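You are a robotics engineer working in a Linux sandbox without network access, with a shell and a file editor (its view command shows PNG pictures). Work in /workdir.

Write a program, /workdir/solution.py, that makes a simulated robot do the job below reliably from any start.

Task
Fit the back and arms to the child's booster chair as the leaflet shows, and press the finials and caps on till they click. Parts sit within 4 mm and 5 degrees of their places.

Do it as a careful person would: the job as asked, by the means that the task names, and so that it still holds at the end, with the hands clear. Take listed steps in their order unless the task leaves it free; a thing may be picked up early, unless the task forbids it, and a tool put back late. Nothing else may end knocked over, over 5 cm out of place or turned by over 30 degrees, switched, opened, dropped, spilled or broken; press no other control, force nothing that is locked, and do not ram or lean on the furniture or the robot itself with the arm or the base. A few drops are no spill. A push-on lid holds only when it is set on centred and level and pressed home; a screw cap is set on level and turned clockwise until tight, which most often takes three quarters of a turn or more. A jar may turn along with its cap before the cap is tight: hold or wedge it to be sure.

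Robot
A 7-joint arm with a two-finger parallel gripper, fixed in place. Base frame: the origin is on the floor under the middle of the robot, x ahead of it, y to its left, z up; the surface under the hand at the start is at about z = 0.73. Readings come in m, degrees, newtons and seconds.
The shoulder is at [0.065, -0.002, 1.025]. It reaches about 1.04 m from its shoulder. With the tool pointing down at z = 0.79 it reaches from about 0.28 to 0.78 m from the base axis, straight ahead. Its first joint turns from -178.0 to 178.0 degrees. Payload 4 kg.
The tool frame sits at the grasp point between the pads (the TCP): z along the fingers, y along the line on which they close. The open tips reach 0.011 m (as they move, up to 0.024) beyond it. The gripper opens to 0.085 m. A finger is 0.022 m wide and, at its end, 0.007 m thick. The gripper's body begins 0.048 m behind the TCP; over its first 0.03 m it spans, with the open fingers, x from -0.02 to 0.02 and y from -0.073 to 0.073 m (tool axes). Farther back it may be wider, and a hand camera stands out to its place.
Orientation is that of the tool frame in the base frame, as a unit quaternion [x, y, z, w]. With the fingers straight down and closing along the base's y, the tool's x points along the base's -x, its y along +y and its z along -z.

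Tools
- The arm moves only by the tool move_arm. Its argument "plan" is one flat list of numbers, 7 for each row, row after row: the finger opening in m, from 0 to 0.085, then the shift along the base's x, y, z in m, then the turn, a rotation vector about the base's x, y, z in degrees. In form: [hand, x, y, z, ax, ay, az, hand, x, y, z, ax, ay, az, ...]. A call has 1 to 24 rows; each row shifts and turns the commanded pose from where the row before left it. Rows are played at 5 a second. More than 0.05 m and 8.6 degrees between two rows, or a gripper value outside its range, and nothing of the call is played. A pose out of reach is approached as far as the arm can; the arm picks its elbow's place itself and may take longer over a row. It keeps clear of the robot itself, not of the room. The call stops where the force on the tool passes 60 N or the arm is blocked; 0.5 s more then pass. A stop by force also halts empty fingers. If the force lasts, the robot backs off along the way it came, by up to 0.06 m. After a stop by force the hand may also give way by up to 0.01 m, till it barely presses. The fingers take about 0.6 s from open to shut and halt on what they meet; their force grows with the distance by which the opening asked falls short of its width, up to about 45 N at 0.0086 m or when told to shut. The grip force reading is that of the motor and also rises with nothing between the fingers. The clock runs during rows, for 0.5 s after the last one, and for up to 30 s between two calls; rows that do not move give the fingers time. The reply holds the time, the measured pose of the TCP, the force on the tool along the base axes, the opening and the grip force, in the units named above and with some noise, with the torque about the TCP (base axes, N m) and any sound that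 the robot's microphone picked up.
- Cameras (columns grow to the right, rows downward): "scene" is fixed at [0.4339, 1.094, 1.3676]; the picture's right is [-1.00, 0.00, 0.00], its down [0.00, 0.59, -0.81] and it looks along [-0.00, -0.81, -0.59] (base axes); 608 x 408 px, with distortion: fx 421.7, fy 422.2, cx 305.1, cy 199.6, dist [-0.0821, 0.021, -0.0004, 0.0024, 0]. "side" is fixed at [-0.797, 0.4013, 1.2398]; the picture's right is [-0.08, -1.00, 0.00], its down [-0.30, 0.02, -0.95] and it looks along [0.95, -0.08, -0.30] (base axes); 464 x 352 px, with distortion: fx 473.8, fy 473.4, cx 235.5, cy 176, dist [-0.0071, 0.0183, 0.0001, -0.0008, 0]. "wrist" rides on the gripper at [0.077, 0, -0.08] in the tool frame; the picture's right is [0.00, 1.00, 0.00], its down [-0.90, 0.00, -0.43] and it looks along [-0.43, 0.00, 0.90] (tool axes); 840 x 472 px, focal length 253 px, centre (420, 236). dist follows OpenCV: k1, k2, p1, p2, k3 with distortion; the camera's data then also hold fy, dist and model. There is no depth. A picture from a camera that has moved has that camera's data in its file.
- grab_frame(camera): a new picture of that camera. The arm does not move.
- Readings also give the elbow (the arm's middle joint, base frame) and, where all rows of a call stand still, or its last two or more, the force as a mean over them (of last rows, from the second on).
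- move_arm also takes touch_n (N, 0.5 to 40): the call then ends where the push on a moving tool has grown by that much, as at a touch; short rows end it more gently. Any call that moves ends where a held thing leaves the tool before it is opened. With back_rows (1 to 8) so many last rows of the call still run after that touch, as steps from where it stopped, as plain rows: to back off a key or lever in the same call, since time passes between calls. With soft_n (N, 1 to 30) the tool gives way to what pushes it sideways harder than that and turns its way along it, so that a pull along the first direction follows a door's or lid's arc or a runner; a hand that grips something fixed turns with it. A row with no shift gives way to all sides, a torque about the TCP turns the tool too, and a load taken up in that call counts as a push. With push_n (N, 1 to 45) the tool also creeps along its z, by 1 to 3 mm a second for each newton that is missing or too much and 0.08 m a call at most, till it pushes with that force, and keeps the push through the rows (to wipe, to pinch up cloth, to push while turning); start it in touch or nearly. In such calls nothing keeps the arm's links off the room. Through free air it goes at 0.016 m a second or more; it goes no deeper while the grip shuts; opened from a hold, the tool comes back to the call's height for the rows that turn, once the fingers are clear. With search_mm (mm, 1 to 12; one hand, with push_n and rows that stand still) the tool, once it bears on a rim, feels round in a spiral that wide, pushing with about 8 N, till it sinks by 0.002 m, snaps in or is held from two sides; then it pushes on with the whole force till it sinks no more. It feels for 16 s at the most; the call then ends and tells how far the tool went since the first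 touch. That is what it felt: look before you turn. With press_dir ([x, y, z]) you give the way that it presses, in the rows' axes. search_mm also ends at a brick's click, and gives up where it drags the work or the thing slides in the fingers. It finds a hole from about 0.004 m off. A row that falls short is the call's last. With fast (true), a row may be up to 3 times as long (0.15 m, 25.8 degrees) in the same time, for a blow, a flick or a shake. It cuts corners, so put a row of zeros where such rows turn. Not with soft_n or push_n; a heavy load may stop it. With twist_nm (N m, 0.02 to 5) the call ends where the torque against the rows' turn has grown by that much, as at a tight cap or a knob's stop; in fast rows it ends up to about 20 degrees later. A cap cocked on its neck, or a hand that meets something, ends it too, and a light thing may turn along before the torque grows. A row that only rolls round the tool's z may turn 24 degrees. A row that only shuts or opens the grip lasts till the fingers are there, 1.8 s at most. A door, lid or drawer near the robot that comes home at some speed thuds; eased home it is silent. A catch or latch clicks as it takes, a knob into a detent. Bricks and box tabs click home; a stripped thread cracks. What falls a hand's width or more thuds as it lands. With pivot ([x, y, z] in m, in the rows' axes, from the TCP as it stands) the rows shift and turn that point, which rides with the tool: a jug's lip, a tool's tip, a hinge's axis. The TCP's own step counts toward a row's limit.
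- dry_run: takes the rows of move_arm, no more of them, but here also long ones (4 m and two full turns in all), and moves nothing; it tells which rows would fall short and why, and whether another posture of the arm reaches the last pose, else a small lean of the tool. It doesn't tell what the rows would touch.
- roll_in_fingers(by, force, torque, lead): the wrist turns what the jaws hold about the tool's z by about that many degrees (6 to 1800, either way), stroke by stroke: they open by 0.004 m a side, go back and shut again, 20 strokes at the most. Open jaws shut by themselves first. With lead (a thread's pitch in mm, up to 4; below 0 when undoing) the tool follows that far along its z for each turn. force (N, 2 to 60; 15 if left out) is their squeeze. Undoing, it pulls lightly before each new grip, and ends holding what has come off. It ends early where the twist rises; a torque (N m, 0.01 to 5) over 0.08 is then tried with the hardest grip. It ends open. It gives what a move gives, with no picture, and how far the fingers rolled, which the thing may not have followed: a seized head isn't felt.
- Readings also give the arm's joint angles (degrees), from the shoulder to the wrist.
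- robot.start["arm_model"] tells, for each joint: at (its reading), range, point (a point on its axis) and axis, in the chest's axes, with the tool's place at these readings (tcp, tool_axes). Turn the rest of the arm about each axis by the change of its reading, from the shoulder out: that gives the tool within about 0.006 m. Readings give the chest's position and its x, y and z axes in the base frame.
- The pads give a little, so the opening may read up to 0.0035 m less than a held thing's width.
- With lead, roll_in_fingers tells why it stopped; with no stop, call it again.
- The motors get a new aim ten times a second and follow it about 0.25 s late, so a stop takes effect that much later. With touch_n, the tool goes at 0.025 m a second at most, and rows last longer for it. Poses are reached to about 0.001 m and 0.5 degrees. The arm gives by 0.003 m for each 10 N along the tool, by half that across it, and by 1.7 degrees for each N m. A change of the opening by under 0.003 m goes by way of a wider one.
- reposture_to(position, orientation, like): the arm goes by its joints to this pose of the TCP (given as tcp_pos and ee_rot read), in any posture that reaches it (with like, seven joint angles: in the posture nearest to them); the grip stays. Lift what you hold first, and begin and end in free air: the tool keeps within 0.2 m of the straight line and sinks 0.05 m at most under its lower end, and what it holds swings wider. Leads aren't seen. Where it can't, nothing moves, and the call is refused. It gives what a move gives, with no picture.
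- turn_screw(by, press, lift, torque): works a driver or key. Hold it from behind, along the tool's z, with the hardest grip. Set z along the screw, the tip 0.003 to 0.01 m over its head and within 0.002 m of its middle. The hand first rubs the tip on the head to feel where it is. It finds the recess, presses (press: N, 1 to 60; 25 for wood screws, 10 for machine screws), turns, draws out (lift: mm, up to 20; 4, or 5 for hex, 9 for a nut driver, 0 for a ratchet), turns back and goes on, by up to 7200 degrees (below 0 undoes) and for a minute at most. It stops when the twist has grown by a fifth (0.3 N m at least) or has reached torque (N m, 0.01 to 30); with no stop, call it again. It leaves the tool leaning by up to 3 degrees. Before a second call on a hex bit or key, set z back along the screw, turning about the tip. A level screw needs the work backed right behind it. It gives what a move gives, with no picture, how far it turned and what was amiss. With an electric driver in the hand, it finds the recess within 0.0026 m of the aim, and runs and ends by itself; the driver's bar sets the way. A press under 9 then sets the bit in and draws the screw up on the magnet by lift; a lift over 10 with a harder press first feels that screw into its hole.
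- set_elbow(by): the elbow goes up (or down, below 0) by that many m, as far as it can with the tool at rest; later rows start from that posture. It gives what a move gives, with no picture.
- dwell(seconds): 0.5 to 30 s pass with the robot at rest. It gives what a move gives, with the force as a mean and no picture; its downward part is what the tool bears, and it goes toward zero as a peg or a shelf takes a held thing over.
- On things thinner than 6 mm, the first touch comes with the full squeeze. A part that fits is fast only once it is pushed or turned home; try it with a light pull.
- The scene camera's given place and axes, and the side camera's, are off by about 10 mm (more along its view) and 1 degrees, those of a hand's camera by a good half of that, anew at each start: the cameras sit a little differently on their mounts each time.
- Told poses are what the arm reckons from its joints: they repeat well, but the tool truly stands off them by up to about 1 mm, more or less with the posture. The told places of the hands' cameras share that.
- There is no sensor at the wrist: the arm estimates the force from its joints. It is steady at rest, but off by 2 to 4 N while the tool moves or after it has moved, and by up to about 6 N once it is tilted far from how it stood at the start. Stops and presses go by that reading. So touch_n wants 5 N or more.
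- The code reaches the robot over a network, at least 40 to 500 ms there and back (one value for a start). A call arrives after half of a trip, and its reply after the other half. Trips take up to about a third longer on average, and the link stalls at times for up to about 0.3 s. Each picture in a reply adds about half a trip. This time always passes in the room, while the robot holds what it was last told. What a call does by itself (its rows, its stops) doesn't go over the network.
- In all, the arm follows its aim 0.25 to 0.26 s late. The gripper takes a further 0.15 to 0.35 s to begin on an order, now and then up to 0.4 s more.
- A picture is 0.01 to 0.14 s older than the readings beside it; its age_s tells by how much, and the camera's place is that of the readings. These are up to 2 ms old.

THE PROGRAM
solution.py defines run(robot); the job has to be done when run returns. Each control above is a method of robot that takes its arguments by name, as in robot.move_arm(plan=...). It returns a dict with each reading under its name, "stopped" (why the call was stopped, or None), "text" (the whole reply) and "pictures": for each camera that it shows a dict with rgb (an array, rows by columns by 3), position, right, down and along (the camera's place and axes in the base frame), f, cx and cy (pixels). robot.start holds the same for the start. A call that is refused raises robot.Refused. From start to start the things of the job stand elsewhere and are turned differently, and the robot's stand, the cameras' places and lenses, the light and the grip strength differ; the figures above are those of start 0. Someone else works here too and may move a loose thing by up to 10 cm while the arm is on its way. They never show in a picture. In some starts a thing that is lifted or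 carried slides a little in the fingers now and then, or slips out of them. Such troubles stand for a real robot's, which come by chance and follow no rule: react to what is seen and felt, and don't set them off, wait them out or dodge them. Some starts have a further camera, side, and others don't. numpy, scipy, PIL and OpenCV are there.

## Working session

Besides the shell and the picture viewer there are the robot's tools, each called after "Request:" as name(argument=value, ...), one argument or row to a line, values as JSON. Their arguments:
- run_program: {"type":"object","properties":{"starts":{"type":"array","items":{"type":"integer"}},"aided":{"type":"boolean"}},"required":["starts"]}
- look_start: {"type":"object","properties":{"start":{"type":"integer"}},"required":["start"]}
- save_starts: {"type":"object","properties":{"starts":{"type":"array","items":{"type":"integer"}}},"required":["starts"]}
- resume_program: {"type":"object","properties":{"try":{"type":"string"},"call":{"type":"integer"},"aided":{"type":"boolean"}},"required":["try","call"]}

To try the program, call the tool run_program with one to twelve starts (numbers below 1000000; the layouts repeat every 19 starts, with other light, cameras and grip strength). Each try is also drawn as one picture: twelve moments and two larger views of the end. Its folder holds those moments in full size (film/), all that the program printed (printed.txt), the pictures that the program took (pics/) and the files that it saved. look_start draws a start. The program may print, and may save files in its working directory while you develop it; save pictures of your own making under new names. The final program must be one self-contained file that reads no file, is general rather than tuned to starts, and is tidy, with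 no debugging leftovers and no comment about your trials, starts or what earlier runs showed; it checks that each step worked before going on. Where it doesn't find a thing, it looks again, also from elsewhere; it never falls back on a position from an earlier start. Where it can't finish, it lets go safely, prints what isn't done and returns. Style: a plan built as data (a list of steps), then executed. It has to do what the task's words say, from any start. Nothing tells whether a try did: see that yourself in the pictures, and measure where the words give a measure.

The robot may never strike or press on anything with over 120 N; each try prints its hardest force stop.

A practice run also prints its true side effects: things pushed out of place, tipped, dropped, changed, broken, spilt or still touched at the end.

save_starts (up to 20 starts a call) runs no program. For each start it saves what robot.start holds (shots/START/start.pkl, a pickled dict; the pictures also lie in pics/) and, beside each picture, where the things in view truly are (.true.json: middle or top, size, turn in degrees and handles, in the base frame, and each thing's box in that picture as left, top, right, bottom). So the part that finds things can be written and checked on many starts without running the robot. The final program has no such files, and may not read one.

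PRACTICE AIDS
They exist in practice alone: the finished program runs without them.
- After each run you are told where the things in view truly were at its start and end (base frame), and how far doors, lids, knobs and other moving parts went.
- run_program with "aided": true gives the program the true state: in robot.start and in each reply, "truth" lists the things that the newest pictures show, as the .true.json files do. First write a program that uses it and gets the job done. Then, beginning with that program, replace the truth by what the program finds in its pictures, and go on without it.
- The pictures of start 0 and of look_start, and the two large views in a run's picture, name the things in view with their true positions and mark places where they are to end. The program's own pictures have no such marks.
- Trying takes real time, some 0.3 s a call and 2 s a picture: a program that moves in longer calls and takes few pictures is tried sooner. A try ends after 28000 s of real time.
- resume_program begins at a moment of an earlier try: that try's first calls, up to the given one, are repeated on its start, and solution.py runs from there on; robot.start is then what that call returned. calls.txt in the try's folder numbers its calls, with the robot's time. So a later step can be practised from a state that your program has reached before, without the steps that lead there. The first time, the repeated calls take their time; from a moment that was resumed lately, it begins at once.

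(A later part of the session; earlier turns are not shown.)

```bash
cd /workdir; cat src/g_plan.py
```

```text
# --------------------------------------------------------------------------- choosing grasps and ways

TIP_GAP = 0.0015
DETOURS = np.array([(reach * np.sin(a), reach * np.cos(a), rise) for rise in (0, 0.025, 0.06, 0.1, 0.15, 0.2, 0.26)
                    for reach, count in ((0, 1), (0.05, 8), (0.12, 8), (0.22, 8)) for a in np.arange(count) * np.pi / 4])[1:]


# A way to move a thing: where it lands, the tool in its axes before and after the fingers shut, and what it lands in.
Choice = namedtuple("Choice", "cost thing target grasp hold grip host", defaults=[None] * 6)
NO_WAY = Choice(np.inf)


def cheapest(choices):
    return min(choices, key=lambda choice: choice.cost, default=NO_WAY)


def sight_lines(tools, point):
    """The directions from the hand's camera to the point at these tool poses, in the tool's axes."""
    return unit(np.einsum("...ij,...i->...j", tools.R, point - tools.p) - CAMERA)


class Planner:
    """Weighs ways to handle things; with unrest it varies its grasps, so as not to repeat one that has failed."""

    def __init__(self, world, kin):
        self.world, self.kin, self.unrest, self.chance = world, kin, 0.0, np.random.default_rng(0)

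    def strain(self, poses, rise):
        """How awkward these tool poses are for the arm, also when raised; infinite if out of reach."""
        slack = np.minimum(self.kin.slack(poses), self.kin.slack(poses.raised(rise)))
        strain = 3 * (1 - np.minimum(slack, 1)) ** 2 + (self.kin.joints(poses)[6] / 130) ** 2 + 9 * (1 + poses.R[..., 2, 2])
        return np.where(slack > 0, strain, np.inf)

    def cost(self, poses, opening, rise, ignoring=(), wanted=True):
        """The strain, and how tight it is for the open hand on its way down to these poses."""
        cost, body = np.where(wanted, self.strain(poses, rise), np.inf), hand_balls(opening)
        body, fine = body[body[:, 2] < fingertip(opening) - 0.01], np.isfinite(cost)
        if fine.any():
            gaps = np.min([self.world.clearance(poses[fine].raised(dz).carry(body), ignoring) for dz in (0, 0.02, 0.04, 0.065)], 0)
            cost[fine] += np.where(gaps > 0.002, (np.maximum(0.01 - gaps, 0) / 0.003) ** 2, np.inf)
        return cost + self.unrest * (self.chance.random(cost.shape) - 0.5)

    def over_floor(self, poses, grip):
        """These tool poses, lifted till the fingertips clear what is under them."""
        tips = [[x, y, fingertip(grip.width), 0] for x in (-0.011, 0.011) for y in np.array([-0.5, 0.5]) * (grip.opening + 0.01)]
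        tips = poses.carry(np.array(tips))[..., :3]
        lift = np.maximum((self.world.floor(tips) + TIP_GAP - tips[..., 2]).max(-1), 0)
        return poses.shifted(lift[..., None] * (UP - poses.R[..., 2, 1:2] * poses.R[..., 1]))

    def picks(self, thing, rough=False):
        """The ways to take the thing as it lies: for each grip, their costs and the tool in the thing's axes."""
        if isinstance(thing.host, Arm):
            holds = gather([thing.place.inverse()])
            return [(thing.host.held_by, np.zeros(1), holds, holds)] * (rough or not thing.host.held_by.rough)
        grips = [grip for grip in thing.kind.grips if rough or not grip.rough]
        picks = [pick for grip in grips for pick in self.picks_by(grip, thing)]
        return picks or [pick for grip in grips * rough for pick in self.picks_by(grip.narrowed(), thing)]

    def picks_by(self, grip, thing):
        aimed = thing.pose * thing.kind.spins[None] * grip.grasps[:, None]
        poses, slope = self.over_floor(aimed, grip), abs(aimed.R[..., 2, :])
        corner = [0.011, 0 if thing.kind.round else -grip.width / 2, fingertip(grip.width) - grip.depth]
        bite = slope @ corner - (poses.p - aimed.p)[..., 2]
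        costs = self.cost(poses, grip.opening, 0.05, wanted=(bite > 0.002) & (slope[..., 1] < 0.51))
        costs += grip.costs[:, None] + 40 * slope[..., 1] ** 2
        ways = np.nonzero(costs.min(1) < np.inf)[0]
        if len(ways):
            best = ways, costs[ways].argmin(1)
            holds = (thing.kind.spins[best[1]] * grip.holds[ways]).shifted((poses.p - aimed.p)[best] @ thing.pose.R)
            yield grip, costs[best], thing.pose.inverse() * poses[best], holds

    def choose(self, thing, picks, target, rise):
        """The best of the picks for setting the thing down at the target, with its foot in the camera's sight."""
        choices, spins = [], thing.kind.spins
        foot = target(np.vstack([thing.kind.balls[:4, :3] + 0.029 * UP, 0.009 * heading(np.arange(0, 360, 45))]))
        hiders = self.world.hiders(thing, self.world.seat) + [0, 0, 0, 0.002]
        for grip, costs, grasps, holds in picks:
            poses = target * spins[None] * holds[:, None]
            lifted = self.over_floor(poses, grip)
            level = (abs(poses.R[..., 2, 1]) < 0.27) & (norm(lifted.p - poses.p) < 0.006)
            costs = costs[:, None] + self.cost(lifted, grip.opening, rise, [thing], level) + 40 * poses.R[..., 2, 1] ** 2
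            if target.lean < 45:
                _, down, along = np.moveaxis(sight_lines(poses, target.p) @ CAMERA_AXES, -1, 0)
                costs += 20 * (down < -0.75 * along)
            for at in zip(*np.nonzero(costs < costs.min() + 8)):
                costs[at] += 8 * behind(hiders, poses[at](CAMERA), foot).mean()
            way, spin = np.unravel_index(costs.argmin(), costs.shape)
            choices.append(Choice(costs.min(), thing, target * spins[spin], grasps[way], holds[way], grip))
        return cheapest(choices)

    def direct(self, thing, target):
        """The best way to bring the thing straight to its place on the chair."""
        return self.choose(thing, self.picks(thing), target, thing.kind.stages[0])

    def pressing(self, thing):
        """The best pose of the shut fingers on top of the thing."""
        top = at_height(thing.middle, thing.pose(thing.kind.solids[0].top)[2])
        yaw, pitch = (v.ravel() for v in np.meshgrid(np.arange(-150, 151, 30), (0, 10, 20)))
        R = hand(self.kin.outward(top) + yaw, pitch)
        tools = Pose(top - fingertip(0.0) * R[..., 2], R)
        return tools[self.cost(tools, 0.0, 0.03, [thing]).argmin()]

    def free_spots(self, thing, rest):
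        """Poses with room round them at which the thing may lie, the handiest first."""
        yaws = range(0, 360, 30) if rest.period else (0,)
        side, radius, yaw = (v.ravel() for v in np.meshgrid(np.arange(-60, 61, 3), np.arange(0.38, 0.69, 0.025), yaws))
        side = side + self.kin.outward(self.world.seat.pose.p)
        middle = rest.pose(thing.kind.middle) * [1, 1, 0]
        spots = Pose.flat(at_height(self.kin.shoulder, TABLE) + radius[:, None] * heading(side), side + yaw)
        poses = spots * rest.pose.shifted(-middle)
        room = self.world.room(poses.carry(thing.kind.balls), [thing])
        costs = apart(spots.p, thing.middle) / 0.1 + (0.04 - room) / 0.005 + abs(radius - 0.55) / 0.1
        order = [i for i in np.argsort(costs) if room[i] > 0.012]
        while order:
            yield poses[order[0]]
            order = [i for i in order if apart(spots.p[i], spots.p[order[0]]) > 0.05 or yaw[i] != yaw[order[0]]]

    def parking(self, thing, picks, target):
        """The best way to set the thing down in the rack or on the table so that it can go on from there to the target."""
        choices, before, rack = [], (thing.pose, thing.host), self.world.rack
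        holes = [pose for host, pose in self.world.free_holes(thing.kind, exact=True) if host is rack]
        holes = [pose for pose in holes if self.world.gaps(pose.carry(thing.kind.balls), np.ones(len(thing.kind.balls)), [thing, rack]) > 0.005]
        for host, spots in [(rack, holes)] + [(None, self.free_spots(thing, rest)) for rest in thing.kind.rests[:2]]:
            tried = 0
            for spot in islice(spots, 60 * bool(picks)):
                choice = self.choose(thing, picks, spot, thing.kind.stages[0] if host else 0.03)
                if choice.cost < np.inf:
                    thing.put(spot, host)
                    onward = self.direct(thing, target).cost
                    thing.put(*before)
                    choices.append(choice._replace(cost=choice.cost + min(onward, 40) + tried / 4, host=host))
                    tried += 1
                    if tried > min(4 * cheapest(choices).cost - 8, 30):
                        break
        return cheapest(choices)

    def access(self, thing):
        """The cost of taking the part if no other loose part were there."""
        with self.world.imagining(less=[t for t in self.world.spare() if t is not thing]):
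            return min((costs.min() for _, costs, *_ in self.picks(thing, rough=True)), default=np.inf)

    def blocker(self, thing):
        """A loose part that keeps the hand from the thing; None if moving parts would not help."""
        others = sorted((t for t in self.world.spare() if t is not thing), key=lambda t: t.distance(thing.balls[:, :3]).min())
        for count in range(min(len(others), 8) + 1):
            with self.world.imagining(less=others[:count]):
                if self.picks(thing, rough=True):
                    return others[count - 1] if count else None
        return None

    def viewpoints(self, point):
        """Tool poses from which the camera sees the point from all sides, each as near as there is room for."""
        body, hidden = hand_balls(0.0), self.world.hiders() * [1, 1, 1, 0.9]
        hidden = hidden[norm(hidden[:, :3] - point) > hidden[:, 3] + 0.005]
        far, steep, yaw, pitch = (v.ravel() for v in np.meshgrid((0.17, 0.23, 0.3), (42, 55, 68), range(-120, 121, 30), (0, 20, 40)))
        out, poses = self.kin.outward(point), []
        for side in out + np.array([180, 120, 60, 0, -60, -120]):
            eyes = point + far[:, None] * (np.cos(np.radians(steep))[:, None] * heading(side) + np.outer(np.sin(np.radians(steep)), UP))
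            tools = Pose(eyes, hand(out + yaw, pitch)) * Pose(-CAMERA)
            rays = sight_lines(tools, point)
            right, down, along = (rays @ CAMERA_AXES).T
            costs = self.strain(tools, 0.0) + far / 0.02 + steep / 6 + (1 - along) * 6
            wanted = (abs(right) < 1.2 * along) & (abs(down) < 0.7 * along) & np.isfinite(costs)
            wanted &= ~behind(body[norm(body[:, :3] - CAMERA) > body[:, 3] + 0.02] + [0, 0, 0, 0.008], CAMERA, CAMERA + rays)
            wanted &= ~behind(hidden, point, eyes)
            wanted[wanted] = self.world.clearance(tools[wanted].carry(body)) > 0.025
            poses += [tools[np.where(wanted, costs, np.inf).argmin()]] * bool(wanted.any())
        return poses

    def free_way(self, thing, shifts, fixed):
        """How many of these shifts a thing has room for; the seat needn't mind loose parts, apart from the fixed ones."""
        world, balls = self.world, thing.balls
        movable = [t for t in world.spare() if thing is world.seat and t.host is None and t not in fixed]
        if thing is world.seat:
            balls = np.pad(thing.pose(PLANK.rim) * [1, 1, 0] + (TABLE + 0.008) * UP, ((0, 0), (0, 1)))
        balls, ground = balls + np.pad(shifts, ((0, 0), (0, 1)))[:, None], world.ground
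        inland = np.minimum(ground.chart.read(ground.edge, balls) + 0.016, ground.chart.read(ground.clutter, balls))
        room = world.gaps(balls, inland, [thing, *world.guests(thing), *movable])
        return np.cumprod(room >= min(room[0] - 0.002, 0.035 if thing.kind is ARMREST else 0.006)).sum()

    def shoves(self, thing, length, wanted=lambda way: True, fixed=()):
        """The ways to push or drag a thing that lies flat on the table by this length, or as far as there is room."""
        world, frame = self.world, thing.level
        if thing.host or abs(frame.local(thing.balls[:, :3])[:, 2]).max() > 0.03:
            return
        for hook in thing.kind.hooks:
            start = self.cost(frame * hook.tools, hook.opening, 0.05, [thing]) + hook.risk
            if start.min() == np.inf or (hook.handle and not world.standing_at(frame * hook.handle)):
                continue
            tools, start, ways = frame * hook.tools[start < np.inf], start[start < np.inf], heading(frame.yaw + hook.ways)
            for way in filter(wanted, ways):
                shifts = np.outer(np.arange(0, length + 0.005, 0.005), way)
                shifts = shifts[:self.free_way(thing, shifts, fixed)]
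                poses = Pose.flat(shifts, 0 * shifts[:, 0])[:, None] * tools[None]
                costs = np.maximum.accumulate(self.cost(poses, hook.opening, 0.05, [thing, *world.guests(thing)]))
                costs = np.maximum(costs, start) + (0 if hook.handle else 50 * (1 - way @ ways[0]))
                step, tool = np.unravel_index((costs - np.arange(len(shifts))[:, None]).argmin(), costs.shape)
                if step > 1:
                    grasp = thing.pose.inverse() * tools[tool]
                    yield Choice(costs[step, tool], thing, thing.pose.shifted(shifts[step]), grasp, grip=hook)

    def drawing(self, thing, length):
        """The best way to bring the thing this much nearer to the robot, or as much as there is room for."""
        inward = unit((self.kin.shoulder - thing.pose.p) * [1, 1, 0])
        return cheapest(choice._replace(cost=choice.cost + abs(length - (choice.target.p - thing.pose.p) @ inward) / 0.005)
                        for choice in self.shoves(thing, 1.05 * length, lambda way: way @ inward > 0.6))

    def freeing(self, thing):
        """The best way to shift the part, or the seat beside it, so that the hand can get at the part."""
        world, choices = self.world, []
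        away = thing.middle - world.seat.pose.p
        for choice in [*self.shoves(thing, 0.07), *self.shoves(world.seat, 0.08, lambda way: way @ away < 0.05, [thing])]:
            before = choice.thing.pose
            choice.thing.put(choice.target)
            choices.append(choice._replace(cost=choice.cost + self.access(thing) + self.too_far() / 0.01))
            choice.thing.put(before)
        return cheapest(choices)

    def trail(self, target):
        """The seat halfway to this pose and at it."""
        return [Thing(SEAT, Pose(p, target.R)) for p in np.linspace(self.world.seat.pose.p, target.p, 3)[1:]]

    def in_way(self, target):
        """A loose part that the seat would run into on its way to this pose, or None."""
        seats = [self.world.seat, *self.trail(target)]
        for thing in self.world.spare():
            now, *later = ((seat.distance(thing.balls[:, :3]) - thing.balls[:, 3]).min() for seat in seats)
            if thing.host is None and min(later) < min(now - 0.002, 0.015):
                return thing
        return None

    def too_far(self):
        """How much nearer the seat has to be for the arm to reach all its places."""
        seat = self.world.seat.pose
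        places = [(kind, place) for kind, place in CHAIR if not self.world.standing_at(seat * place)]
        for length in np.arange(0, 0.25, 0.005):
            nearer = seat.shifted(-length * heading(self.kin.outward(seat.p)))
            tools = [(nearer * place * kind.spins[None] * kind.grips[0].holds[:, None], kind.stages[0]) for kind, place in places]
            if all(self.kin.slack(poses.raised(rise))[(poses.R[..., 2, 2] < -0.93)].max() > 0.15 for poses, rise in tools):
                return length
        return 0.0


class Route:
    """The quickest clear way for the hand (body, as balls) from start to goal, by up to two detour points.

    Its legs are straight in polar poses; rows are shorter where it is tight."""

    def __init__(self, world, kin, start, goal, body, ignoring=()):
        self.world, self.kin, self.body, self.ignoring = world, kin, body, ignoring
        self.ends = gather([start, goal])
        self.gaps, self.least = world.clearance(self.ends.carry(body), ignoring), min(0.0, *kin.slack(self.ends)) - 0.01
        first, last = kin.polar(start), kin.polar(goal)
        for self.margin in (0.016, 0.007):
            for stops in self.ways(first, last):
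                legs = [self.leg(a, b) for a, b in zip(stops, stops[1:])]
                if all(legs):
                    self.rows = [pose for leg in legs for pose in leg + leg[-1:]][:-1]
                    return
        raise NoWay("there is no clear way")

    def ways(self, first, last):
        """The stops of ways that look clear at a few places, the quickest first."""
        yield [first, last]
        a, b = self.detours(first), self.detours(last)
        out, home = (self.length(end, vias) + 1.5 * (np.arange(len(vias)) > 0) for end, vias in ((first, a), (last, b)))
        lengths = (out[:, None] + self.length(a[:, None], b[None]) + home).ravel()
        order = np.argsort(lengths)
        order = order[self.kin.slack(self.kin.pose((a[:, None] + b[None]).reshape(-1, 6)[order] / 2)) > self.least]
        for batch in range(0, min(len(order), 6000), 150):
            pairs = np.column_stack(np.unravel_index(order[batch:batch + 150], (len(a), len(b))))
            for i, j in pairs[self.looks_clear(a[pairs[:, 0]], b[pairs[:, 1]])]:
                yield [first] + [a[i]] * bool(i) + [b[j]] * bool(j) + [last]

    def detours(self, end):
        """One end of the way and the points round it; the hand may come upright there, and leans out where it must."""
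        kin, vias = self.kin, end + np.pad(DETOURS * [np.degrees(1 / end[1]), 1, 1], ((0, 0), (0, 3)))
        if norm(end[4:]) > 24:
            vias = np.vstack([vias, vias * [1, 1, 1, 1, 0, 0]])
        for _ in range(4):
            vias[norm(kin.wrist(kin.pose(vias))) > kin.upper + kin.fore - 0.015, 4:] += 7 * heading(end[3])[:2]
        return np.vstack([end, vias[self.looks_clear(np.tile(end, (len(vias), 1)), vias)]])

    def looks_clear(self, a, b):
        left = np.arange(len(a))
        for share in (0.5, 0.2, 0.8, 1.0, 0.35, 0.65, 0.1, 0.9):
            if len(left):
                left = left[self.room(a[left] + share * (b[left] - a[left])) >= 0]
        return left

    def room(self, polars):
        """The clearance at these poses; below zero where it is less than is wanted there."""
        poses = self.kin.pose(polars)
        wanted = np.minimum(self.margin, (self.gaps - 0.002 + 0.15 * norm(poses.p[:, None] - self.ends.p)).min(1))
        clear = self.world.clearance(poses.carry(self.body), self.ignoring)
        return np.where((clear >= wanted) & (self.kin.slack(poses) > self.least), np.maximum(clear, 0), -1)

    @staticmethod
    def length(a, b):
        """How many rows a leg takes at full speed."""
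        d, radius = b - a, (a[..., 1] + b[..., 1]) / 2
        shift = np.hypot(np.radians(d[..., 0]) * radius, norm(d[..., 1:3]))
        return np.maximum(shift / 0.046, np.hypot(d[..., 0] + d[..., 3], norm(d[..., 4:])) / 8.0)

    def leg(self, a, b):
        rows = self.length(a, b)
        shares = np.linspace(0, 1, int(5 * rows) + 2)
        clear = self.room(a + np.outer(shares, b - a))
        if clear.min() < 0:
            return None
        pace = np.cumsum(np.r_[0, np.maximum(1, 0.025 / np.maximum(clear[1:], 0.006))]) * shares[1] * rows
        shares = np.interp(np.linspace(0, pace[-1], int(pace[-1]) + 2)[1:], pace, shares)
        return list(self.kin.pose(a + np.outer(shares, b - a)))
```

```bash
cd /workdir; sed -n 1,260p src/h_job.py
```

```text
# --------------------------------------------------------------------------- the work

# Where the pads meet a part, and how far it may be off along and about the tool's axes there.
PADS = np.array([0, 0, 0.017])
PEG_PLAY = np.array([0.001, 0.001, 0.0004, 1.2, 2.5, 1.0])
BAR_PLAY = np.array([0.0006, 0.0007, 0.0004, 0.5, 1.5, 0.7])
KNOB_PLAY = np.array([0.0007, 0.001, 0.001, 0, 0, 0])
FOOT_PLAY = np.array([0, 0, 0, 0, 2.0, 0])
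SWINGS = (2.5, 5, 8, 11, 14, 17, 21, 25, 30)

# How high a peg is over its place when its foot bears on the rim of the hole.
ON_RIM = 0.0185

# Places to look from, as polar poses with the bearing counted from the seat's.
OVERVIEW = [(-20, 0.41, 1.08, 0, 15, 0), (-17, 0.55, 1.08, 0, 30, 0), (20, 0.55, 1.08, 0, 30, 0), (22, 0.41, 1.08, 0, 15, 0)]
LOOKOUTS = [OVERVIEW + [(0, 0.6, 1.05, -70, 0, 0)],
            [(side, 0.45, 1.03, 0, 0, 0) for side in (50, 25, 0, -20, -38)],
            [(side, 0.7, 1.06, 0, 25, 0) for side in (-22, -8, 8, 24, 40)]]

# Where to try next after a miss: offsets toward the camera and across (m).
PECKS = np.array([(0, 0), (0, 0), (1.5, 0), (-1.5, 0), (0, 1.5), (0, -1.5), (3, 0), (-3, 0),
                  (2, 2), (-2, -2), (2, -2), (-2, 2)]) * MM


class Fitter:
    def __init__(self, robot):
        self.robot, self.arm, self.world = robot, Arm(robot), World()
        self.kin, self.planner = self.arm.kin, Planner(self.world, self.arm.kin)
        self.hold = self.origin = self.width = None

    @property
    def held(self):
        return next(iter(self.world.guests(self.arm)), None)

    def body(self):
        """The hand and what it holds, as balls in the tool's axes."""
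        held = self.held
        return np.vstack([hand_balls(self.arm.gap)] + ([held.place.carry(held.kind.balls)] if held else []))

    def look(self, at_held=False):
        """A picture from the hand; the next move starts from where the hand truly is."""
        arm = self.arm
        arm.aim = arm.pose
        return View(arm.picture(), self.world.mount, arm.pose.carry(hand_balls(arm.gap) if at_held else self.body()))

    def travel(self, goal, opening=None):
        arm, held = self.arm, self.held
        opening = arm.opening if opening is None else opening
        body = self.body() if held else np.vstack([self.body(), hand_balls(opening)])
        rows = Route(self.world, self.kin, arm.aim, goal, body, [held]).rows
        arm.opening = opening
        arm.follow(rows)

    # ---- finding things

    def survey(self):
        """Finds the seat, the table round it and all the parts."""
        arm, world, kin = self.arm, self.world, self.kin
        world.forget()
        views = [View(picture, body=arm.pose.carry(self.body()) if name == "wrist" else None)
                 for name, picture in self.robot.start["pictures"].items()]
        found = []
        for view in views:
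            chart = Chart([view], kin.shoulder, 0.95, 0.008)
            found += chart.search(*SEAT.rests[0][:2], SEAT_TOP, abs(apart(chart.xy, kin.shoulder) - 0.65) < 0.3, 1)
        seat = max(found, key=lambda f: f[0])[1].p
        out, radius = kin.outward(seat), min(apart(seat, kin.shoulder) - 0.03, 0.61)
        arm.face(out)
        views = []
        arm.opening = 0.0
        for side, *polar in OVERVIEW + [(0, radius, 1.01, -70, 0, 0)]:
            arm.move(kin.pose([out + side, *polar]))
            views.append(self.look())
        if not (world.find_seat(Chart(views[1:3], seat, 0.2, 0.005)) and world.calibrate(views)):
            raise Trouble("the seat was not found")
        if not world.find_rack(Chart(views, world.seat.pose.p, 0.52, 0.004)):
            raise Trouble("the rack was not found")
        self.chart_ground(views)
        self.travel(kin.pose([out, radius + 0.03, 0.91, 60, 0, 0]), 0.085)
        views.append(self.look())
        world.calibrate(views)
        world.take_stock(views)
        self.chart_ground(views)
        if world.missing():
            self.search(LOOKOUTS[1:])
        world.tidy = False

    def chart_ground(self, views):
        self.world.ground = Ground(views, self.world.things, self.kin.shoulder)
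        self.kin.walls = self.world.ground.walls

    def views_from(self, poses):
        """Pictures from those of the poses that the hand can get to."""
        views = []
        for pose in poses:
            if self.kin.slack(pose) > 0 and self.world.clearance(pose.carry(self.body()), [self.held]) > 0.015:
                with suppress(NoWay):
                    self.travel(pose, 0.0)
                    views.append(self.look())
        return views

    def look_closely(self, thing):
        """Finds the thing anew in views from all sides, or drops it from the list; gives those views."""
        world, thing.unsure = self.world, False
        views = self.views_from(self.planner.viewpoints(thing.middle))
        world.things.remove(thing)
        found = len(views) > 1 and world.find_fallen(thing.kind, views, thing.middle, 0.14, 0.55)
        if found:
            thing.put(found.pose, found.host)
        (world.things if found else world.mirages).append(thing)
        return views

    def search(self, lookouts=LOOKOUTS):
        """Looks over the table again, from more places for as long as a part is missing."""
        world, views = self.world, []
        for polars in lookouts:
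            out = self.kin.outward(world.seat.pose.p)
            views = views[-7:] + self.views_from(self.kin.pose(np.add(polars, [out, 0, 0, 0, 0, 0])))
            if views:
                world.take_stock(views)
            for thing in world.spare():
                if thing.unsure:
                    views += self.look_closely(thing)[::2]
            if not world.missing():
                return

    def check(self, host, view, least=0.15, ignoring=()):
        """Puts the place of the seat or the rack right; gives its pose as this view has it."""
        fit = self.world.fit_host(host, [view], SETTLED, ignoring=ignoring)
        if fit.support < least * (1 if host.kind is SEAT else 0.7):
            raise Trouble(f"the {host.kind.name} is not where it was")
        host.put(Pose.flat(at_height(fit.pose.p, host.pose.p[2]), fit.pose.yaw))
        return fit.pose

    # ---- taking and setting down

    def approach(self, thing, grasp, opening):
        """Brings the open hand over the thing, looks where it is now and comes down to the grasp."""
        arm, world = self.arm, self.world
        tool = thing.pose * grasp
        over = max(max(thing.bounds()[1][2], CUSHION_TOP) + 0.012 + fingertip(opening) - tool.p[2], 0.025)
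        self.travel(tool.raised(over), opening)
        view = self.look()
        if thing.host:
            self.check(thing.host, view, 0.3)
        fit = world.follow(thing, [view])
        if not thing.host and (fit.support < 0.4 or apart(fit.pose(thing.kind.middle), thing.middle) > 0.02):
            raise Trouble(f"the {thing.kind.name} is not where it was")
        thing.put(fit.pose, thing.host)
        tool = fit.pose * grasp
        arm.move(tool.raised(over - 0.004), step=0.01)
        if arm.feel(tool, newtons=9.0, step=0.005) and arm.pose.p[2] > tool.p[2] + 0.003:
            raise Trouble(f"the hand met something on its way to the {thing.kind.name}")
        if thing.kind in BARS and world.has_slid(thing, self.look()):
            raise Trouble(f"the {thing.kind.name} has moved along its length")

    def take(self, choice):
        arm, thing = self.arm, choice.thing
        if thing is self.held:
            return
        thing.unsure = True
        self.approach(thing, choice.grasp, choice.grip.opening)
        arm.grip(0.0)
        if abs(arm.gap - choice.grip.width) > 0.0035:
            raise Trouble(f"the {thing.kind.name} is not between the fingers")
        aimed, self.origin = thing.pose * choice.grasp, Choice(0, thing, thing.pose, host=thing.host)
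        off = np.r_[arm.pose.local(aimed.p), turn_between(arm.pose.R, aimed.R) @ arm.pose.R] * [1, 0, 1, 0, 1, 0]
        thing.put(arm.pose.nudged(off) * choice.hold.inverse(), arm)
        self.hold, self.width, arm.held_by = thing.place, arm.gap, choice.grip
        thing.unsure, self.world.mirages = False, []
        arm.move(arm.aim.raised(0.04), step=0.014)
        if abs(arm.gap - choice.grip.width) > 0.0035:
            arm.feel(arm.aim.raised(-0.04))
            arm.grip(choice.grip.opening)
            raise Trouble(f"the {thing.kind.name} slid in the fingers")

    def let_go(self, pose, host):
        """Opens the fingers and lifts the hand clear of the part, which is then at this pose."""
        arm, held = self.arm, self.held
        held.put(pose, host)
        arm.grip(arm.gap + 0.018)
        arm.rise(max(held.bounds()[1][2] + 0.008 + fingertip(arm.opening) - arm.aim.p[2], 0.03))

    def set_down(self, choice):
        """Sets the held part down on the table, or into a place on its host."""
        thing, host = self.held, choice.host
        tool = choice.target * thing.place.inverse()
        self.travel(tool.raised(thing.kind.stages[0] if host else 0.03))
        if host:
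            place, clicks = host.pose.inverse() * choice.target, self.arm.clicks
            self.lower(host, place)
            self.press(host, place, clicks)
        else:
            self.arm.feel(tool.raised(-0.003))
            self.let_go(choice.target, None)

    def shove(self, choice):
        """Moves a thing over the table, with two fingers hooked behind it or by a handle."""
        arm, thing, hook = self.arm, choice.thing, choice.grip
        shift = choice.target.p - thing.pose.p
        self.approach(thing, choice.grasp, hook.opening)
        start, slack = arm.aim, (0.002 if hook.handle else 0.008) * unit(shift)
        hooked = start.shifted(slack).raised(-hook.sink)
        if hook.handle:
            arm.grip(0.0)
        arm.feel(hooked, hooked.shifted(shift), newtons=35.0, step=0.005)
        thing.put(thing.pose.shifted((arm.pose.p - hooked.p) * [1, 1, 0]))
        arm.feel(Pose(at_height(arm.aim.p - slack, start.p[2] + 0.006 * (not hook.handle)), start.R), newtons=30.0)
        arm.grip(hook.opening)
        arm.rise(0.045)
        self.search()

    def rearrange(self, thing, target, ghosts=()):
        """Moves a part to where it is handier for its way to the target, and clear of the ghosts; False if it can't."""
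        picks = self.planner.picks(thing, rough=True)
        with self.world.imagining(ghosts):
            choice = self.planner.parking(thing, picks, target)
        if choice.cost < np.inf:
            self.take(choice)
            self.set_down(choice)
        elif self.held:
            self.set_down(self.origin)
        elif thing.kind is ARMREST and (choice := self.planner.drawing(thing, 0.1)).cost < np.inf:
            self.shove(choice)
        else:
            return False
        return True

    def unblock(self, thing):
        """Moves another part away from one that the hand can't get at; False if it can't."""
        other, keep_clear = self.planner.blocker(thing), Thing(SEAT, Pose(at_height(thing.middle, SEAT_TOP)))
        return other is not None and self.rearrange(other, self.world.seat.pose * first_place(other.kind), [keep_clear])

    def shift(self, plan):
        """Carries out the shove that plan gives, after clearing the seat's way; False if there is none."""
        for _ in range(8):
            choice = plan()
            if choice.cost == np.inf:
                return False
            thing = self.planner.in_way(choice.target) if choice.thing.kind is SEAT else None
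            if thing is None:
                self.shove(choice)
                return True
            ghosts = self.planner.trail(choice.target)
            ghosts += [Thing(kind, choice.target * place) for kind, place in CHAIR if kind not in KNOBS]
            if not self.rearrange(thing, choice.target * first_place(thing.kind), ghosts):
                return False
        return False

    def free(self, thing):
        """Shifts a part that the hand can't get at, or the seat beside it; False if it can't."""
        planner, seat = self.planner, self.world.seat
        if planner.access(thing) < np.inf:
            return False
        behind_seat = apart(thing.middle, self.kin.shoulder) > apart(seat.pose.p, self.kin.shoulder) + 0.1
        return self.shift(lambda: planner.freeing(thing)) or (behind_seat and self.shift(lambda: planner.drawing(seat, 0.06)))

    def draw_seat(self):
        """Draws the seat nearer if some of its places are out of reach; False if it is left where it is."""
        length = self.planner.too_far()
```

```bash
cd /workdir; sed -n 261,500p src/h_job.py
```

```text
        return length > 0 and self.shift(lambda: self.planner.drawing(self.world.seat, length + 0.015))

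    def draw_seat_near(self):
        for _ in range(4):
            if not self.draw_seat():
                return

    def lay_out(self):
        """Moves the parts that the hand could not get at once the chair has grown beside them."""
        world, seat = self.world, self.world.seat
        for _ in range(10):
            for thing in [t for t in world.spare() if t.host is None]:
                first = [kind for kind, _ in CHAIR].index(thing.kind)
                ghosts = [Thing(kind, seat.pose * place) for kind, place in CHAIR[:first + thing.kind.round + 1]
                          if kind is not thing.kind]
                with world.imagining(ghosts, [t for t in world.spare() if t.kind in [kind for kind, _ in CHAIR[:first]]]):
                    handy = any(costs.min() < 9 for _, costs, *_ in self.planner.picks(thing, rough=True))
                if not handy and (self.rearrange(thing, seat.pose * CHAIR[first][1], ghosts) or self.free(thing)):
                    break
            else:
                return

    # ---- fitting

    def tool_for(self, pose):
        """The tool pose that brings the held part to this pose; a round one keeps its spin and a slight lean."""
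        held = self.held
        now = self.arm.aim * held.place
        if held.kind.round:
            foot = held.kind.solids[0].z[0] * UP
            R = now.R if now.lean < 1.5 else turn_onto(now.R[:, 2], pose.R[:, 2]) @ now.R
            pose = Pose(pose(foot) - R @ foot, R)
        return pose * held.place.inverse()

    def check_held(self, view, floor, widest, slides):
        """Puts right how the part sits in the fingers: it may have swung by up to widest, or slid down by one of the slides."""
        held, kind, tool = self.held, self.held.kind, self.arm.pose
        play = PEG_PLAY if kind in PEGS else KNOB_PLAY if kind in KNOBS else BAR_PLAY
        pads, hiders, swung = tool * Pose(PADS), self.world.hiders(held), turn_between(self.hold.R, held.place.R)[1]

        def rated(slide, swing):
            guess = (tool * self.hold.turned(turn([0, swung + swing, 0]), PADS)).raised(-slide)
            fit = Fit(kind.in_hand, guess, [view], np.maximum(play, [0, 0, 0.0025 * bool(slide), 0, 0, 0]), 0.003, hiders, floor,
                      frame=pads, shade=1.0 if kind in PEGS else 0.5)
            return (fit.support - 0.35) * fit.count - 7 * bool(slide) - 3 * bool(swing) - abs(swing) / 5, fit, slide

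        swings = [side * swing for swing in SWINGS for side in (1, -1) if swing <= widest and kind not in KNOBS]
        _, fit, slide = max([rated(slide, 0) for slide in (0, *slides)] + [rated(0, swing) for swing in swings], key=lambda f: f[0])
        if fit.support > 0.25:
            held.put(fit.pose, self.arm)
            self.hold = held.place if slide else self.hold
        if kind in PEGS and held.pose.p[2] > floor + 0.02:
            held.put(Fit(Outline(Foot(kind.solids[0])), held.pose, [view], FOOT_PLAY, 0.004, hiders, frame=pads).pose, self.arm)
        return fit

    def note_slide(self, length):
        self.held.put(self.held.pose.raised(-length), self.arm)
        self.hold, self.width = self.held.place, self.arm.gap

    def sight(self, host, place, widest, slides=(), least=0.15):
        """Looks at the host and the held part; gives the part's target and how high its highest end is over it."""
        view, held = self.look(at_held=True), self.held
        target = self.check(host, view, least) * place
        self.check_held(view, target.p[2] + 0.002, widest, slides)
        points = held.kind.balls[:, :3]
        return target, (held.pose(points) - target(points))[:, 2].max()

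    def lower(self, host, place):
        """Brings the held part down into its place on the host, lining it up stage by stage."""
        arm, held, peg = self.arm, self.held, self.held.kind in PEGS
        stages, stage, lowest, pecks = [*held.kind.stages, -0.006, -0.02], 0, len(held.kind.stages) - 1, list(PECKS)
        if held.kind is SPINDLE and not arm.held_by.rough:
            self.note_slide((self.width - arm.gap) / SPINDLE_TAPER)
        clicks, (target, lift) = arm.clicks, self.sight(host, place, 8, held.kind.slides, 0.3)
        while pecks:
            aside = turn([0, 0, bearing(arm.aim.R[:, 1]) + 90]) @ [*pecks[0], 0]
            over, under = (self.tool_for(target.shifted(aside).raised(height)) for height in stages[stage:stage + 2])
            touched = arm.feel(over, over, under, newtons=9.0, step=0.003) or arm.pose.p[2] > under.p[2] + 0.003
            if arm.clicks > clicks and held.kind in KNOBS:
                return
            slid = held.pose.p[2] - target.p[2] - ON_RIM
            if touched and peg and slid > 0.004:
                self.note_slide(slid)
                stage = lowest
            target, lift = self.sight(host, place, 8 if peg and (touched or stage < lowest) else 30)
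            if touched and lift < (0.012 if peg else 0.005):
                return
            if not touched and stage <= lowest and lift < stages[stage + 1] + 0.005:
                stage += 1
                continue
            stage, pecks = min(stage, lowest), pecks[1:]
            lifted = [held.pose.raised(0.003)] * peg + [target.raised(lift + 0.003), target.raised(max(stages[stage], lift + 0.003))]
            arm.feel(*map(self.tool_for, lifted), newtons=15.0)
            target, lift = self.sight(host, place, 8)
        arm.feel(self.tool_for(target.raised(stages[0])), newtons=15.0)
        raise Trouble(f"the {held.kind.name} does not go into its place")

    def press(self, host, place, clicks):
        """Presses the held part home and lets go; a knob that has not clicked by then is pressed with the shut fingers."""
        arm, thing = self.arm, self.held
        for newtons in (10.0, 18.0):
            arm.feel(arm.aim.raised(-0.006), newtons=newtons, step=0.002)
            if thing.kind not in KNOBS or arm.clicks > clicks:
                return self.let_go(host.pose * place, host)
        self.let_go(host.pose * place, host)
        self.push_home(thing)

    def push_home(self, thing):
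        """Presses a part that sits at its place with the shut fingers."""
        arm, tool, clicks = self.arm, self.planner.pressing(thing), self.arm.clicks
        thing.unsure = True
        self.travel(tool.raised(0.025), 0.0)
        arm.feel(tool.raised(-0.025), newtons=35.0 if thing.kind in KNOBS else 12.0)
        arm.rise(tool.p[2] + 0.03 - arm.aim.p[2])
        if thing.kind in KNOBS and arm.clicks == clicks and arm.clicks <= sum(t.fitted for t in self.world.things if t.kind in KNOBS):
            raise Trouble(f"the {thing.kind.name} did not click")

    def sits(self, thing, views, least):
        """Whether the views show the part within the allowed bounds of its place on the seat."""
        seat = self.world.fit_host(self.world.seat, views, SETTLED, ignoring=[thing]).pose
        fit, target = self.world.fit(thing, views, SEATED if len(views) == 1 else FALLEN, 0.004, 0.5), seat * thing.place
        return fit.score > least and norm(fit.pose(thing.kind.middle) - target(thing.kind.middle)) < 0.004 and fit.pose.lean < 4

    def verify(self, thing):
        """Checks that the part sits in its place, from more sides if one look leaves that open."""
        views, thing.unsure = [self.look()], True
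        self.check(self.world.seat, views[0], ignoring=[thing])
        if not self.sits(thing, views, 0.6):
            views += self.views_from(self.planner.viewpoints(thing.middle)[:4])
            if not self.sits(thing, views, 0.42):
                raise Trouble(f"the {thing.kind.name} does not sit in its place")
        thing.fitted, thing.unsure = True, False

    def fetch(self, kind, place):
        """Takes a part of this kind so that it can be brought to its place; one that is out of the rack goes first."""
        world, planner = self.world, self.planner
        for limit in range(20, 80, 10):
            target, spare = world.seat.pose * place, sorted(world.spare(kind), key=lambda t: apart(t.middle, self.kin.shoulder))
            for things in ([self.held], ) if self.held else ([t for t in spare if t.host is not world.rack], spare):
                choice = cheapest(planner.direct(thing, target) for thing in things)
                if choice.cost < limit:
                    self.take(choice)
                    return choice._replace(host=world.seat)
                if things and not self.held and self.draw_seat():
                    break
                if any(self.rearrange(t, target) for t in things) or any(self.unblock(t) or self.free(t) for t in things):
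                    break
            else:
                break
        raise Trouble(f"there is no way to bring the {kind.name} to its place" if spare else f"no {kind.name} was found")

    def fit(self, kind, place):
        """Fits a part of this kind at its place on the seat."""
        seat = self.world.seat
        thing = self.world.standing_at(seat.pose * place)
        if thing and thing.kind is kind and thing.host is seat:
            thing.put(seat.pose * place, seat)
            self.push_home(thing)
        else:
            choice = self.fetch(kind, place)
            thing = choice.thing
            self.set_down(choice)
        self.verify(thing)

    def finish(self):
        """Lifts the hand clear and checks all parts once more."""
        world = self.world
        views = self.views_from(self.kin.pose(np.add(OVERVIEW[::-1], [self.kin.outward(world.seat.pose.p), 0, 0, 0, 0, 0])))
        for thing in world.guests(world.seat):
            fit = world.fit(thing, views, SEATED, 0.004, 0.5)
            if fit.score < 0.35 and fit.count > 150:
                raise Trouble(f"the {thing.kind.name} at {thing.place.p[0] / MM:.0f} mm is not seen in its place")

    # ---- after trouble

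    def back_off(self):
        """Lifts the hand out of the work; unless it still holds a part, it opens first."""
        arm, held = self.arm, self.held
        if not arm.held_by:
            arm.grip(arm.opening or min(arm.gap + 0.018, 0.085))
        if held and not arm.held_by:
            self.world.lost_at, held.unsure = held.middle, True
            held.put(self.origin.target, self.origin.host)
        rises = [rise for rise in (0.0, 0.03, 0.06, 0.09) if not rise or self.kin.slack(arm.aim.raised(rise)) > 0]
        arm.rise(rises[-1])

    def recover(self):
        """Takes stock anew; a bar is put back first, as the camera can't always tell where the fingers hold it."""
        self.back_off()
        if self.held and not self.held.kind.round:
            with suppress(NoWay):
                self.set_down(self.origin)
        if not self.world.tidy:
            self.search()

    def give_up(self):
        """Puts a held part back and lifts the hand."""
        with suppress(Trouble):
            self.back_off()
            if self.held:
                self.set_down(self.origin._replace(host=None))


Step = namedtuple("Step", "words action arguments", defaults=[()])
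PLAN = [Step("find the parts", Fitter.survey),
        Step("draw the seat within reach", Fitter.draw_seat_near),
        Step("lay the parts out within reach", Fitter.lay_out),
        *[Step(f"fit the {kind.name} at {place.p[0] / MM:.0f} mm", Fitter.fit, (kind, place)) for kind, place in CHAIR],
        Step("look the chair over", Fitter.finish)]
TRIES = 8


def attempt(fitter, step):
    """Carries out a step, taking stock anew after each failure; False if it can't be done."""
    for count in range(TRIES):
        try:
            fitter.planner.unrest = 2.0 * count
            if count:
                fitter.recover()
            step.action(fitter, *step.arguments)
            return True
        except (Trouble, fitter.robot.Refused) as trouble:
            print(f"Trying to {step.words}: {trouble}.")
    return False


def run(robot):
    fitter = Fitter(robot)
    for done, step in enumerate(PLAN):
        if not attempt(fitter, step):
            fitter.give_up()
            print("Not done:", "; ".join(left.words for left in PLAN[done:]))
            return
    print("The chair is put together.")
```

```bash
cd /workdir; cp -r src w/src_old10; awk 'length > 124 {print FILENAME":"FNR": "length": "$0}' src/*.py; grep -n "bool(" src/*.py | cut -c1-170; cat w/ed.py; python3 -m pyflakes --version 2>&1 | head -1
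```

```text
src/b_shapes.py:184: 128:         self.grasps, self.holds = (Pose(points - self.depth * R[..., 2], R) for R in (hand(yaw, pitch, roll), hand(yaw, pitch)))
src/b_shapes.py:209: 128:                 place = slab.top + (abs(out) @ slab.half + 0.008 + max(-slope, 0) * depth * MM) * out + (lift - depth * MM) * UP
src/b_shapes.py:223: 127:         balls += [rod((0, side * (inner + 0.021), tip - 0.049), knuckle, 0.012), rod(knuckle, (0, side * 0.03, -0.085), 0.012)]
src/b_shapes.py:225: 133:             balls += [rod((x * 0.007, side * (inner + 0.004), tip - 0.004), (x * 0.007, side * (inner + 0.004), tip - 0.02), 0.0042),
src/b_shapes.py:226: 133:                       rod((x * 0.005, side * (inner + 0.008), tip - 0.026), (x * 0.005, side * (inner + 0.008), tip - 0.034), 0.008),
src/c_parts.py:22: 130:     return Kind(name, [shape], rims=rims, rests=[Rest(signs, 180, lying(shape, 90))], grips=grips, stages=(42, 29), slides=slides,
src/c_parts.py:37: 131: ARM_POST = peg("arm post", POST_FOOT + [(75, 5), (95.6, 5), (99.6, 2.7)], (10, 87, 8), [(22.6, 35), (12, -10), (10, 88)], above=78)
src/c_parts.py:42: 127: FINIAL = knob("finial", Lathe(RED, [(0, 7.6), (2, 9.6), (5, 10.6), (10, 11.1), (14, 10.7), (17, 9.6), (19.5, 7.3), (21, 3.5)]),
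src/c_parts.py:59: 142:             grips=[Grip(20, 22, 10, LEANS, (0, 25, -25, -50), rolls=(0, 14, -14, 22, -22)), Grip(20, 22, 10, LEANS, (-70, -100), rough=True)],
src/c_parts.py:63: 128:             [Ring(36 * i, 92, 0, 15 if abs(i) == 3 else 12) for i in range(-3, 4)] + [Ring(x, -58, 0, 15) for x in (-108, 108)],
src/c_parts.py:72: 126: SEAT.hooks += [Hook(place * Grip(30, 6, 4, LEANS, (-10, -30), (0, 180)).grasps, 0.045, np.arange(0, 360, 30), 6, handle=place)
src/c_parts.py:78: 137: RACK = Kind("rack", [Slab(None, 237, 84, -25, 0, 2)], [Ring(*place.p / MM, 11 if kind is SPINDLE else 14) for kind, place in RACK_HOLES])
src/d_view.py:54: 125:         return np.float32(unit(self.rays(np.stack(np.meshgrid(*[np.arange(1.5, n, 4) for n in self.free.shape[::-1]]), -1))))
src/d_view.py:60: 125:         return np.array([np.where(along > grazing, along, 9).min(1) for along in (row @ to.T for row in self.coarse_rays())])
src/d_view.py:83: 125:         image = cv2.morphologyEx(np.float32(colours @ np.column_stack([PALE + 1.6 * LIGHT, WHITE])), cv2.MORPH_OPEN, disc(2))
src/d_view.py:84: 127:         alike = np.tanh(cv2.morphologyEx(image, cv2.MORPH_TOPHAT, disc(17)).max(-1)) * np.clip(2 * colours @ WHITE - 0.4, 0, 1)
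src/d_view.py:241: 131:             steps = best.mean(0) + random.normal(size=(150, 20)) @ (best - best.mean(0)) / 4 + random.normal(size=(150, 6)) * least
src/e_arm.py:57: 133:                        (100 - abs(q[4])) / 30, (174 - abs(q[6])) / 15, (off_walls(self.walls, self.elbow(q)) - 0.11) / 0.03], axis=0)
src/e_arm.py:84: 140:             self.clicks += any(line.startswith("heard") and ("snap" in line or "click" in line) for line in self.reply["text"].splitlines())
src/f_world.py:66: 139:                 keep = ~behind(np.vstack(others), eye, points) & ((not kind.grips) | (points[:, 2] > 0.002)) & (points[:, 2] < self.height)
src/f_world.py:104: 127:         clutter = self.patches(on_table & dark & (abs(middle @ RED - 0.17) < 0.12) & (pale < 0.29), 2, 0.012) & (known > 0.022)
src/f_world.py:261: 129:         for _, guess in [(0, before)] + chart.search(signs, 360, RACK_TOP, self.seat.distance(chart.points(RACK_TOP)) > 0.03, 3):
src/f_world.py:271: 146:         x, y, yaw = (v.ravel() for v in np.meshgrid(steps, steps, (0,) if thing.host or kind in KNOBS or thing.stands else (-3, -1.5, 0, 1.5, 3)))
src/f_world.py:283: 141:         return (np.min([t.distance(points) for t in self.things], axis=0) > gap) & (self.ground.chart.read(self.ground.edge, points) > -0.02)
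src/f_world.py:296: 133:         things = [Thing(kind, pose) for _, guess in chart.search(rest.signs, rest.period, TABLE, allowed, 16 if kind in KNOBS else 8)
src/f_world.py:299: 130:         best = max((self.fit(thing, chart.views, reach=0.003) for thing in things[:3]), key=lambda fit: fit.support, default=None)
src/f_world.py:307: 128:             allowed = self.vacant(places, 0.003) & (abs(self.floor(places) - z) < 0.005) & (self.ground.inland(places) > -0.012)
src/f_world.py:317: 137:             found += [chart.climb(rest.signs, pose) for _, pose in chart.search(rest.signs, rest.period, z, self.vacant(places, 0.0), 4)]
src/f_world.py:319: 134:             if self.vacant((pose * rest.pose)(kind.balls[:, :3]), 0.0).mean() > 0.7 and all(norm(pose.p - b.p) > 0.015 for b in best):
src/f_world.py:338: 125:         near = (self.ground.inland(places) > 0) & (np.minimum(self.seat.distance(places), self.rack.distance(places)) < 0.12)
src/f_world.py:350: 137:                 tries = best + spread * (random.normal(size=(200, 2, 3)) + random.normal(size=(200, 1, 1)) * [3 * unit(best[1]), 0 * UP])
src/f_world.py:372: 128:         clear = [np.concatenate([view.match(thing.kind, pose, 0.002, hidden, 0.0, 0.0)[3] for view in views]) for pose in poses]
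src/f_world.py:391: 138:         fits = [self.fit(thing, chart.views, None if thing.host else ROLLED if kind in KNOBS else FALLEN, 0.004, 0.5) for thing in things]
src/f_world.py:393: 125:         found = [(fit, thing) for fit, thing in zip(fits, things) if fit.support > least and not self.mirage(kind, fit.pose)]
src/f_world.py:403: 125:         return [kind for kind in (RAIL, ARMREST, FINIAL, CAP, *PEGS) for _ in range(kinds.count(kind) - len(self.all(kind)))]
src/g_plan.py:5: 125:                     for reach, count in ((0, 1), (0.05, 8), (0.12, 8), (0.22, 8)) for a in np.arange(count) * np.pi / 4])[1:]
src/g_plan.py:39: 131:             gaps = np.min([self.world.clearance(poses[fine].raised(dz).carry(body), ignoring) for dz in (0, 0.02, 0.04, 0.065)], 0)
src/g_plan.py:45: 129:         tips = [[x, y, fingertip(grip.width), 0] for x in (-0.011, 0.011) for y in np.array([-0.5, 0.5]) * (grip.opening + 0.01)]
src/g_plan.py:122: 144:         holes = [pose for pose in holes if self.world.gaps(pose.carry(thing.kind.balls), np.ones(len(thing.kind.balls)), [thing, rack]) > 0.005]
src/g_plan.py:144: 126:         others = sorted((t for t in self.world.spare() if t is not thing), key=lambda t: t.distance(thing.balls[:, :3]).min())
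src/g_plan.py:155: 133:         far, steep, yaw, pitch = (v.ravel() for v in np.meshgrid((0.17, 0.23, 0.3), (42, 55, 68), range(-120, 121, 30), (0, 20, 40)))
src/g_plan.py:158: 136:             eyes = point + far[:, None] * (np.cos(np.radians(steep))[:, None] * heading(side) + np.outer(np.sin(np.radians(steep)), UP))
src/g_plan.py:164: 125:             wanted &= ~behind(body[norm(body[:, :3] - CAMERA) > body[:, 3] + 0.02] + [0, 0, 0, 0.008], CAMERA, CAMERA + rays)
src/g_plan.py:238: 130:             tools = [(nearer * place * kind.spins[None] * kind.grips[0].holds[:, None], kind.stages[0]) for kind, place in places]
src/h_job.py:15: 125: OVERVIEW = [(-20, 0.41, 1.08, 0, 15, 0), (-17, 0.55, 1.08, 0, 30, 0), (20, 0.55, 1.08, 0, 30, 0), (22, 0.41, 1.08, 0, 15, 0)]
src/h_job.py:256: 126:         return self.shift(lambda: planner.freeing(thing)) or (behind_seat and self.shift(lambda: planner.drawing(seat, 0.06)))
src/h_job.py:296: 128:         """Puts right how the part sits in the fingers: it may have swung by up to widest, or slid down by one of the slides."""
src/h_job.py:303: 129:             fit = Fit(kind.in_hand, guess, [view], np.maximum(play, [0, 0, 0.0025 * bool(slide), 0, 0, 0]), 0.003, hiders, floor,
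src/h_job.py:308: 132:         _, fit, slide = max([rated(slide, 0) for slide in (0, *slides)] + [rated(0, swing) for swing in swings], key=lambda f: f[0])
src/h_job.py:313: 128:             held.put(Fit(Outline(Foot(kind.solids[0])), held.pose, [view], FOOT_PLAY, 0.004, hiders, frame=pads).pose, self.arm)
src/h_job.py:352: 133:             lifted = [held.pose.raised(0.003)] * peg + [target.raised(lift + 0.003), target.raised(max(stages[stage], lift + 0.003))]
src/h_job.py:375: 134:         if thing.kind in KNOBS and arm.clicks == clicks and arm.clicks <= sum(t.fitted for t in self.world.things if t.kind in KNOBS):
src/h_job.py:382: 128:         return fit.score > least and norm(fit.pose(thing.kind.middle) - target(thing.kind.middle)) < 0.004 and fit.pose.lean < 4
src/h_job.py:398: 128:             target, spare = world.seat.pose * place, sorted(world.spare(kind), key=lambda t: apart(t.middle, self.kin.shoulder))
src/g_plan.py:125:            for spot in islice(spots, 60 * bool(picks)):
src/g_plan.py:167:            poses += [tools[np.where(wanted, costs, np.inf).argmin()]] * bool(wanted.any())
src/g_plan.py:273:                yield [first] + [a[i]] * bool(i) + [b[j]] * bool(j) + [last]
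src/h_job.py:303:            fit = Fit(kind.in_hand, guess, [view], np.maximum(play, [0, 0, 0.0025 * bool(slide), 0, 0, 0]), 0.003, hiders, floor,
src/h_job.py:305:            return (fit.support - 0.35) * fit.count - 7 * bool(slide) - 3 * bool(swing) - abs(swing) / 5, fit, slide
def sub(f,a,b,n=1):
    f='/workdir/'+f; s=open(f).read(); assert s.count(a)>=1,(f,a); open(f,'w').write(s.replace(a,b) if n==0 else s.replace(a,b,n))
def cut(f,a,b,new):
    f='/workdir/'+f; s=open(f).read(); i=s.index(a); j=s.index(b,i) if b else len(s); open(f,'w').write(s[:i]+new+s[j:])
A,B,C,D,E,F,G,H=['src/'+n+'.py' for n in 'a_core b_shapes c_parts d_view e_arm f_world g_plan h_job'.split()]
python3.13: No module named pyflakes
```

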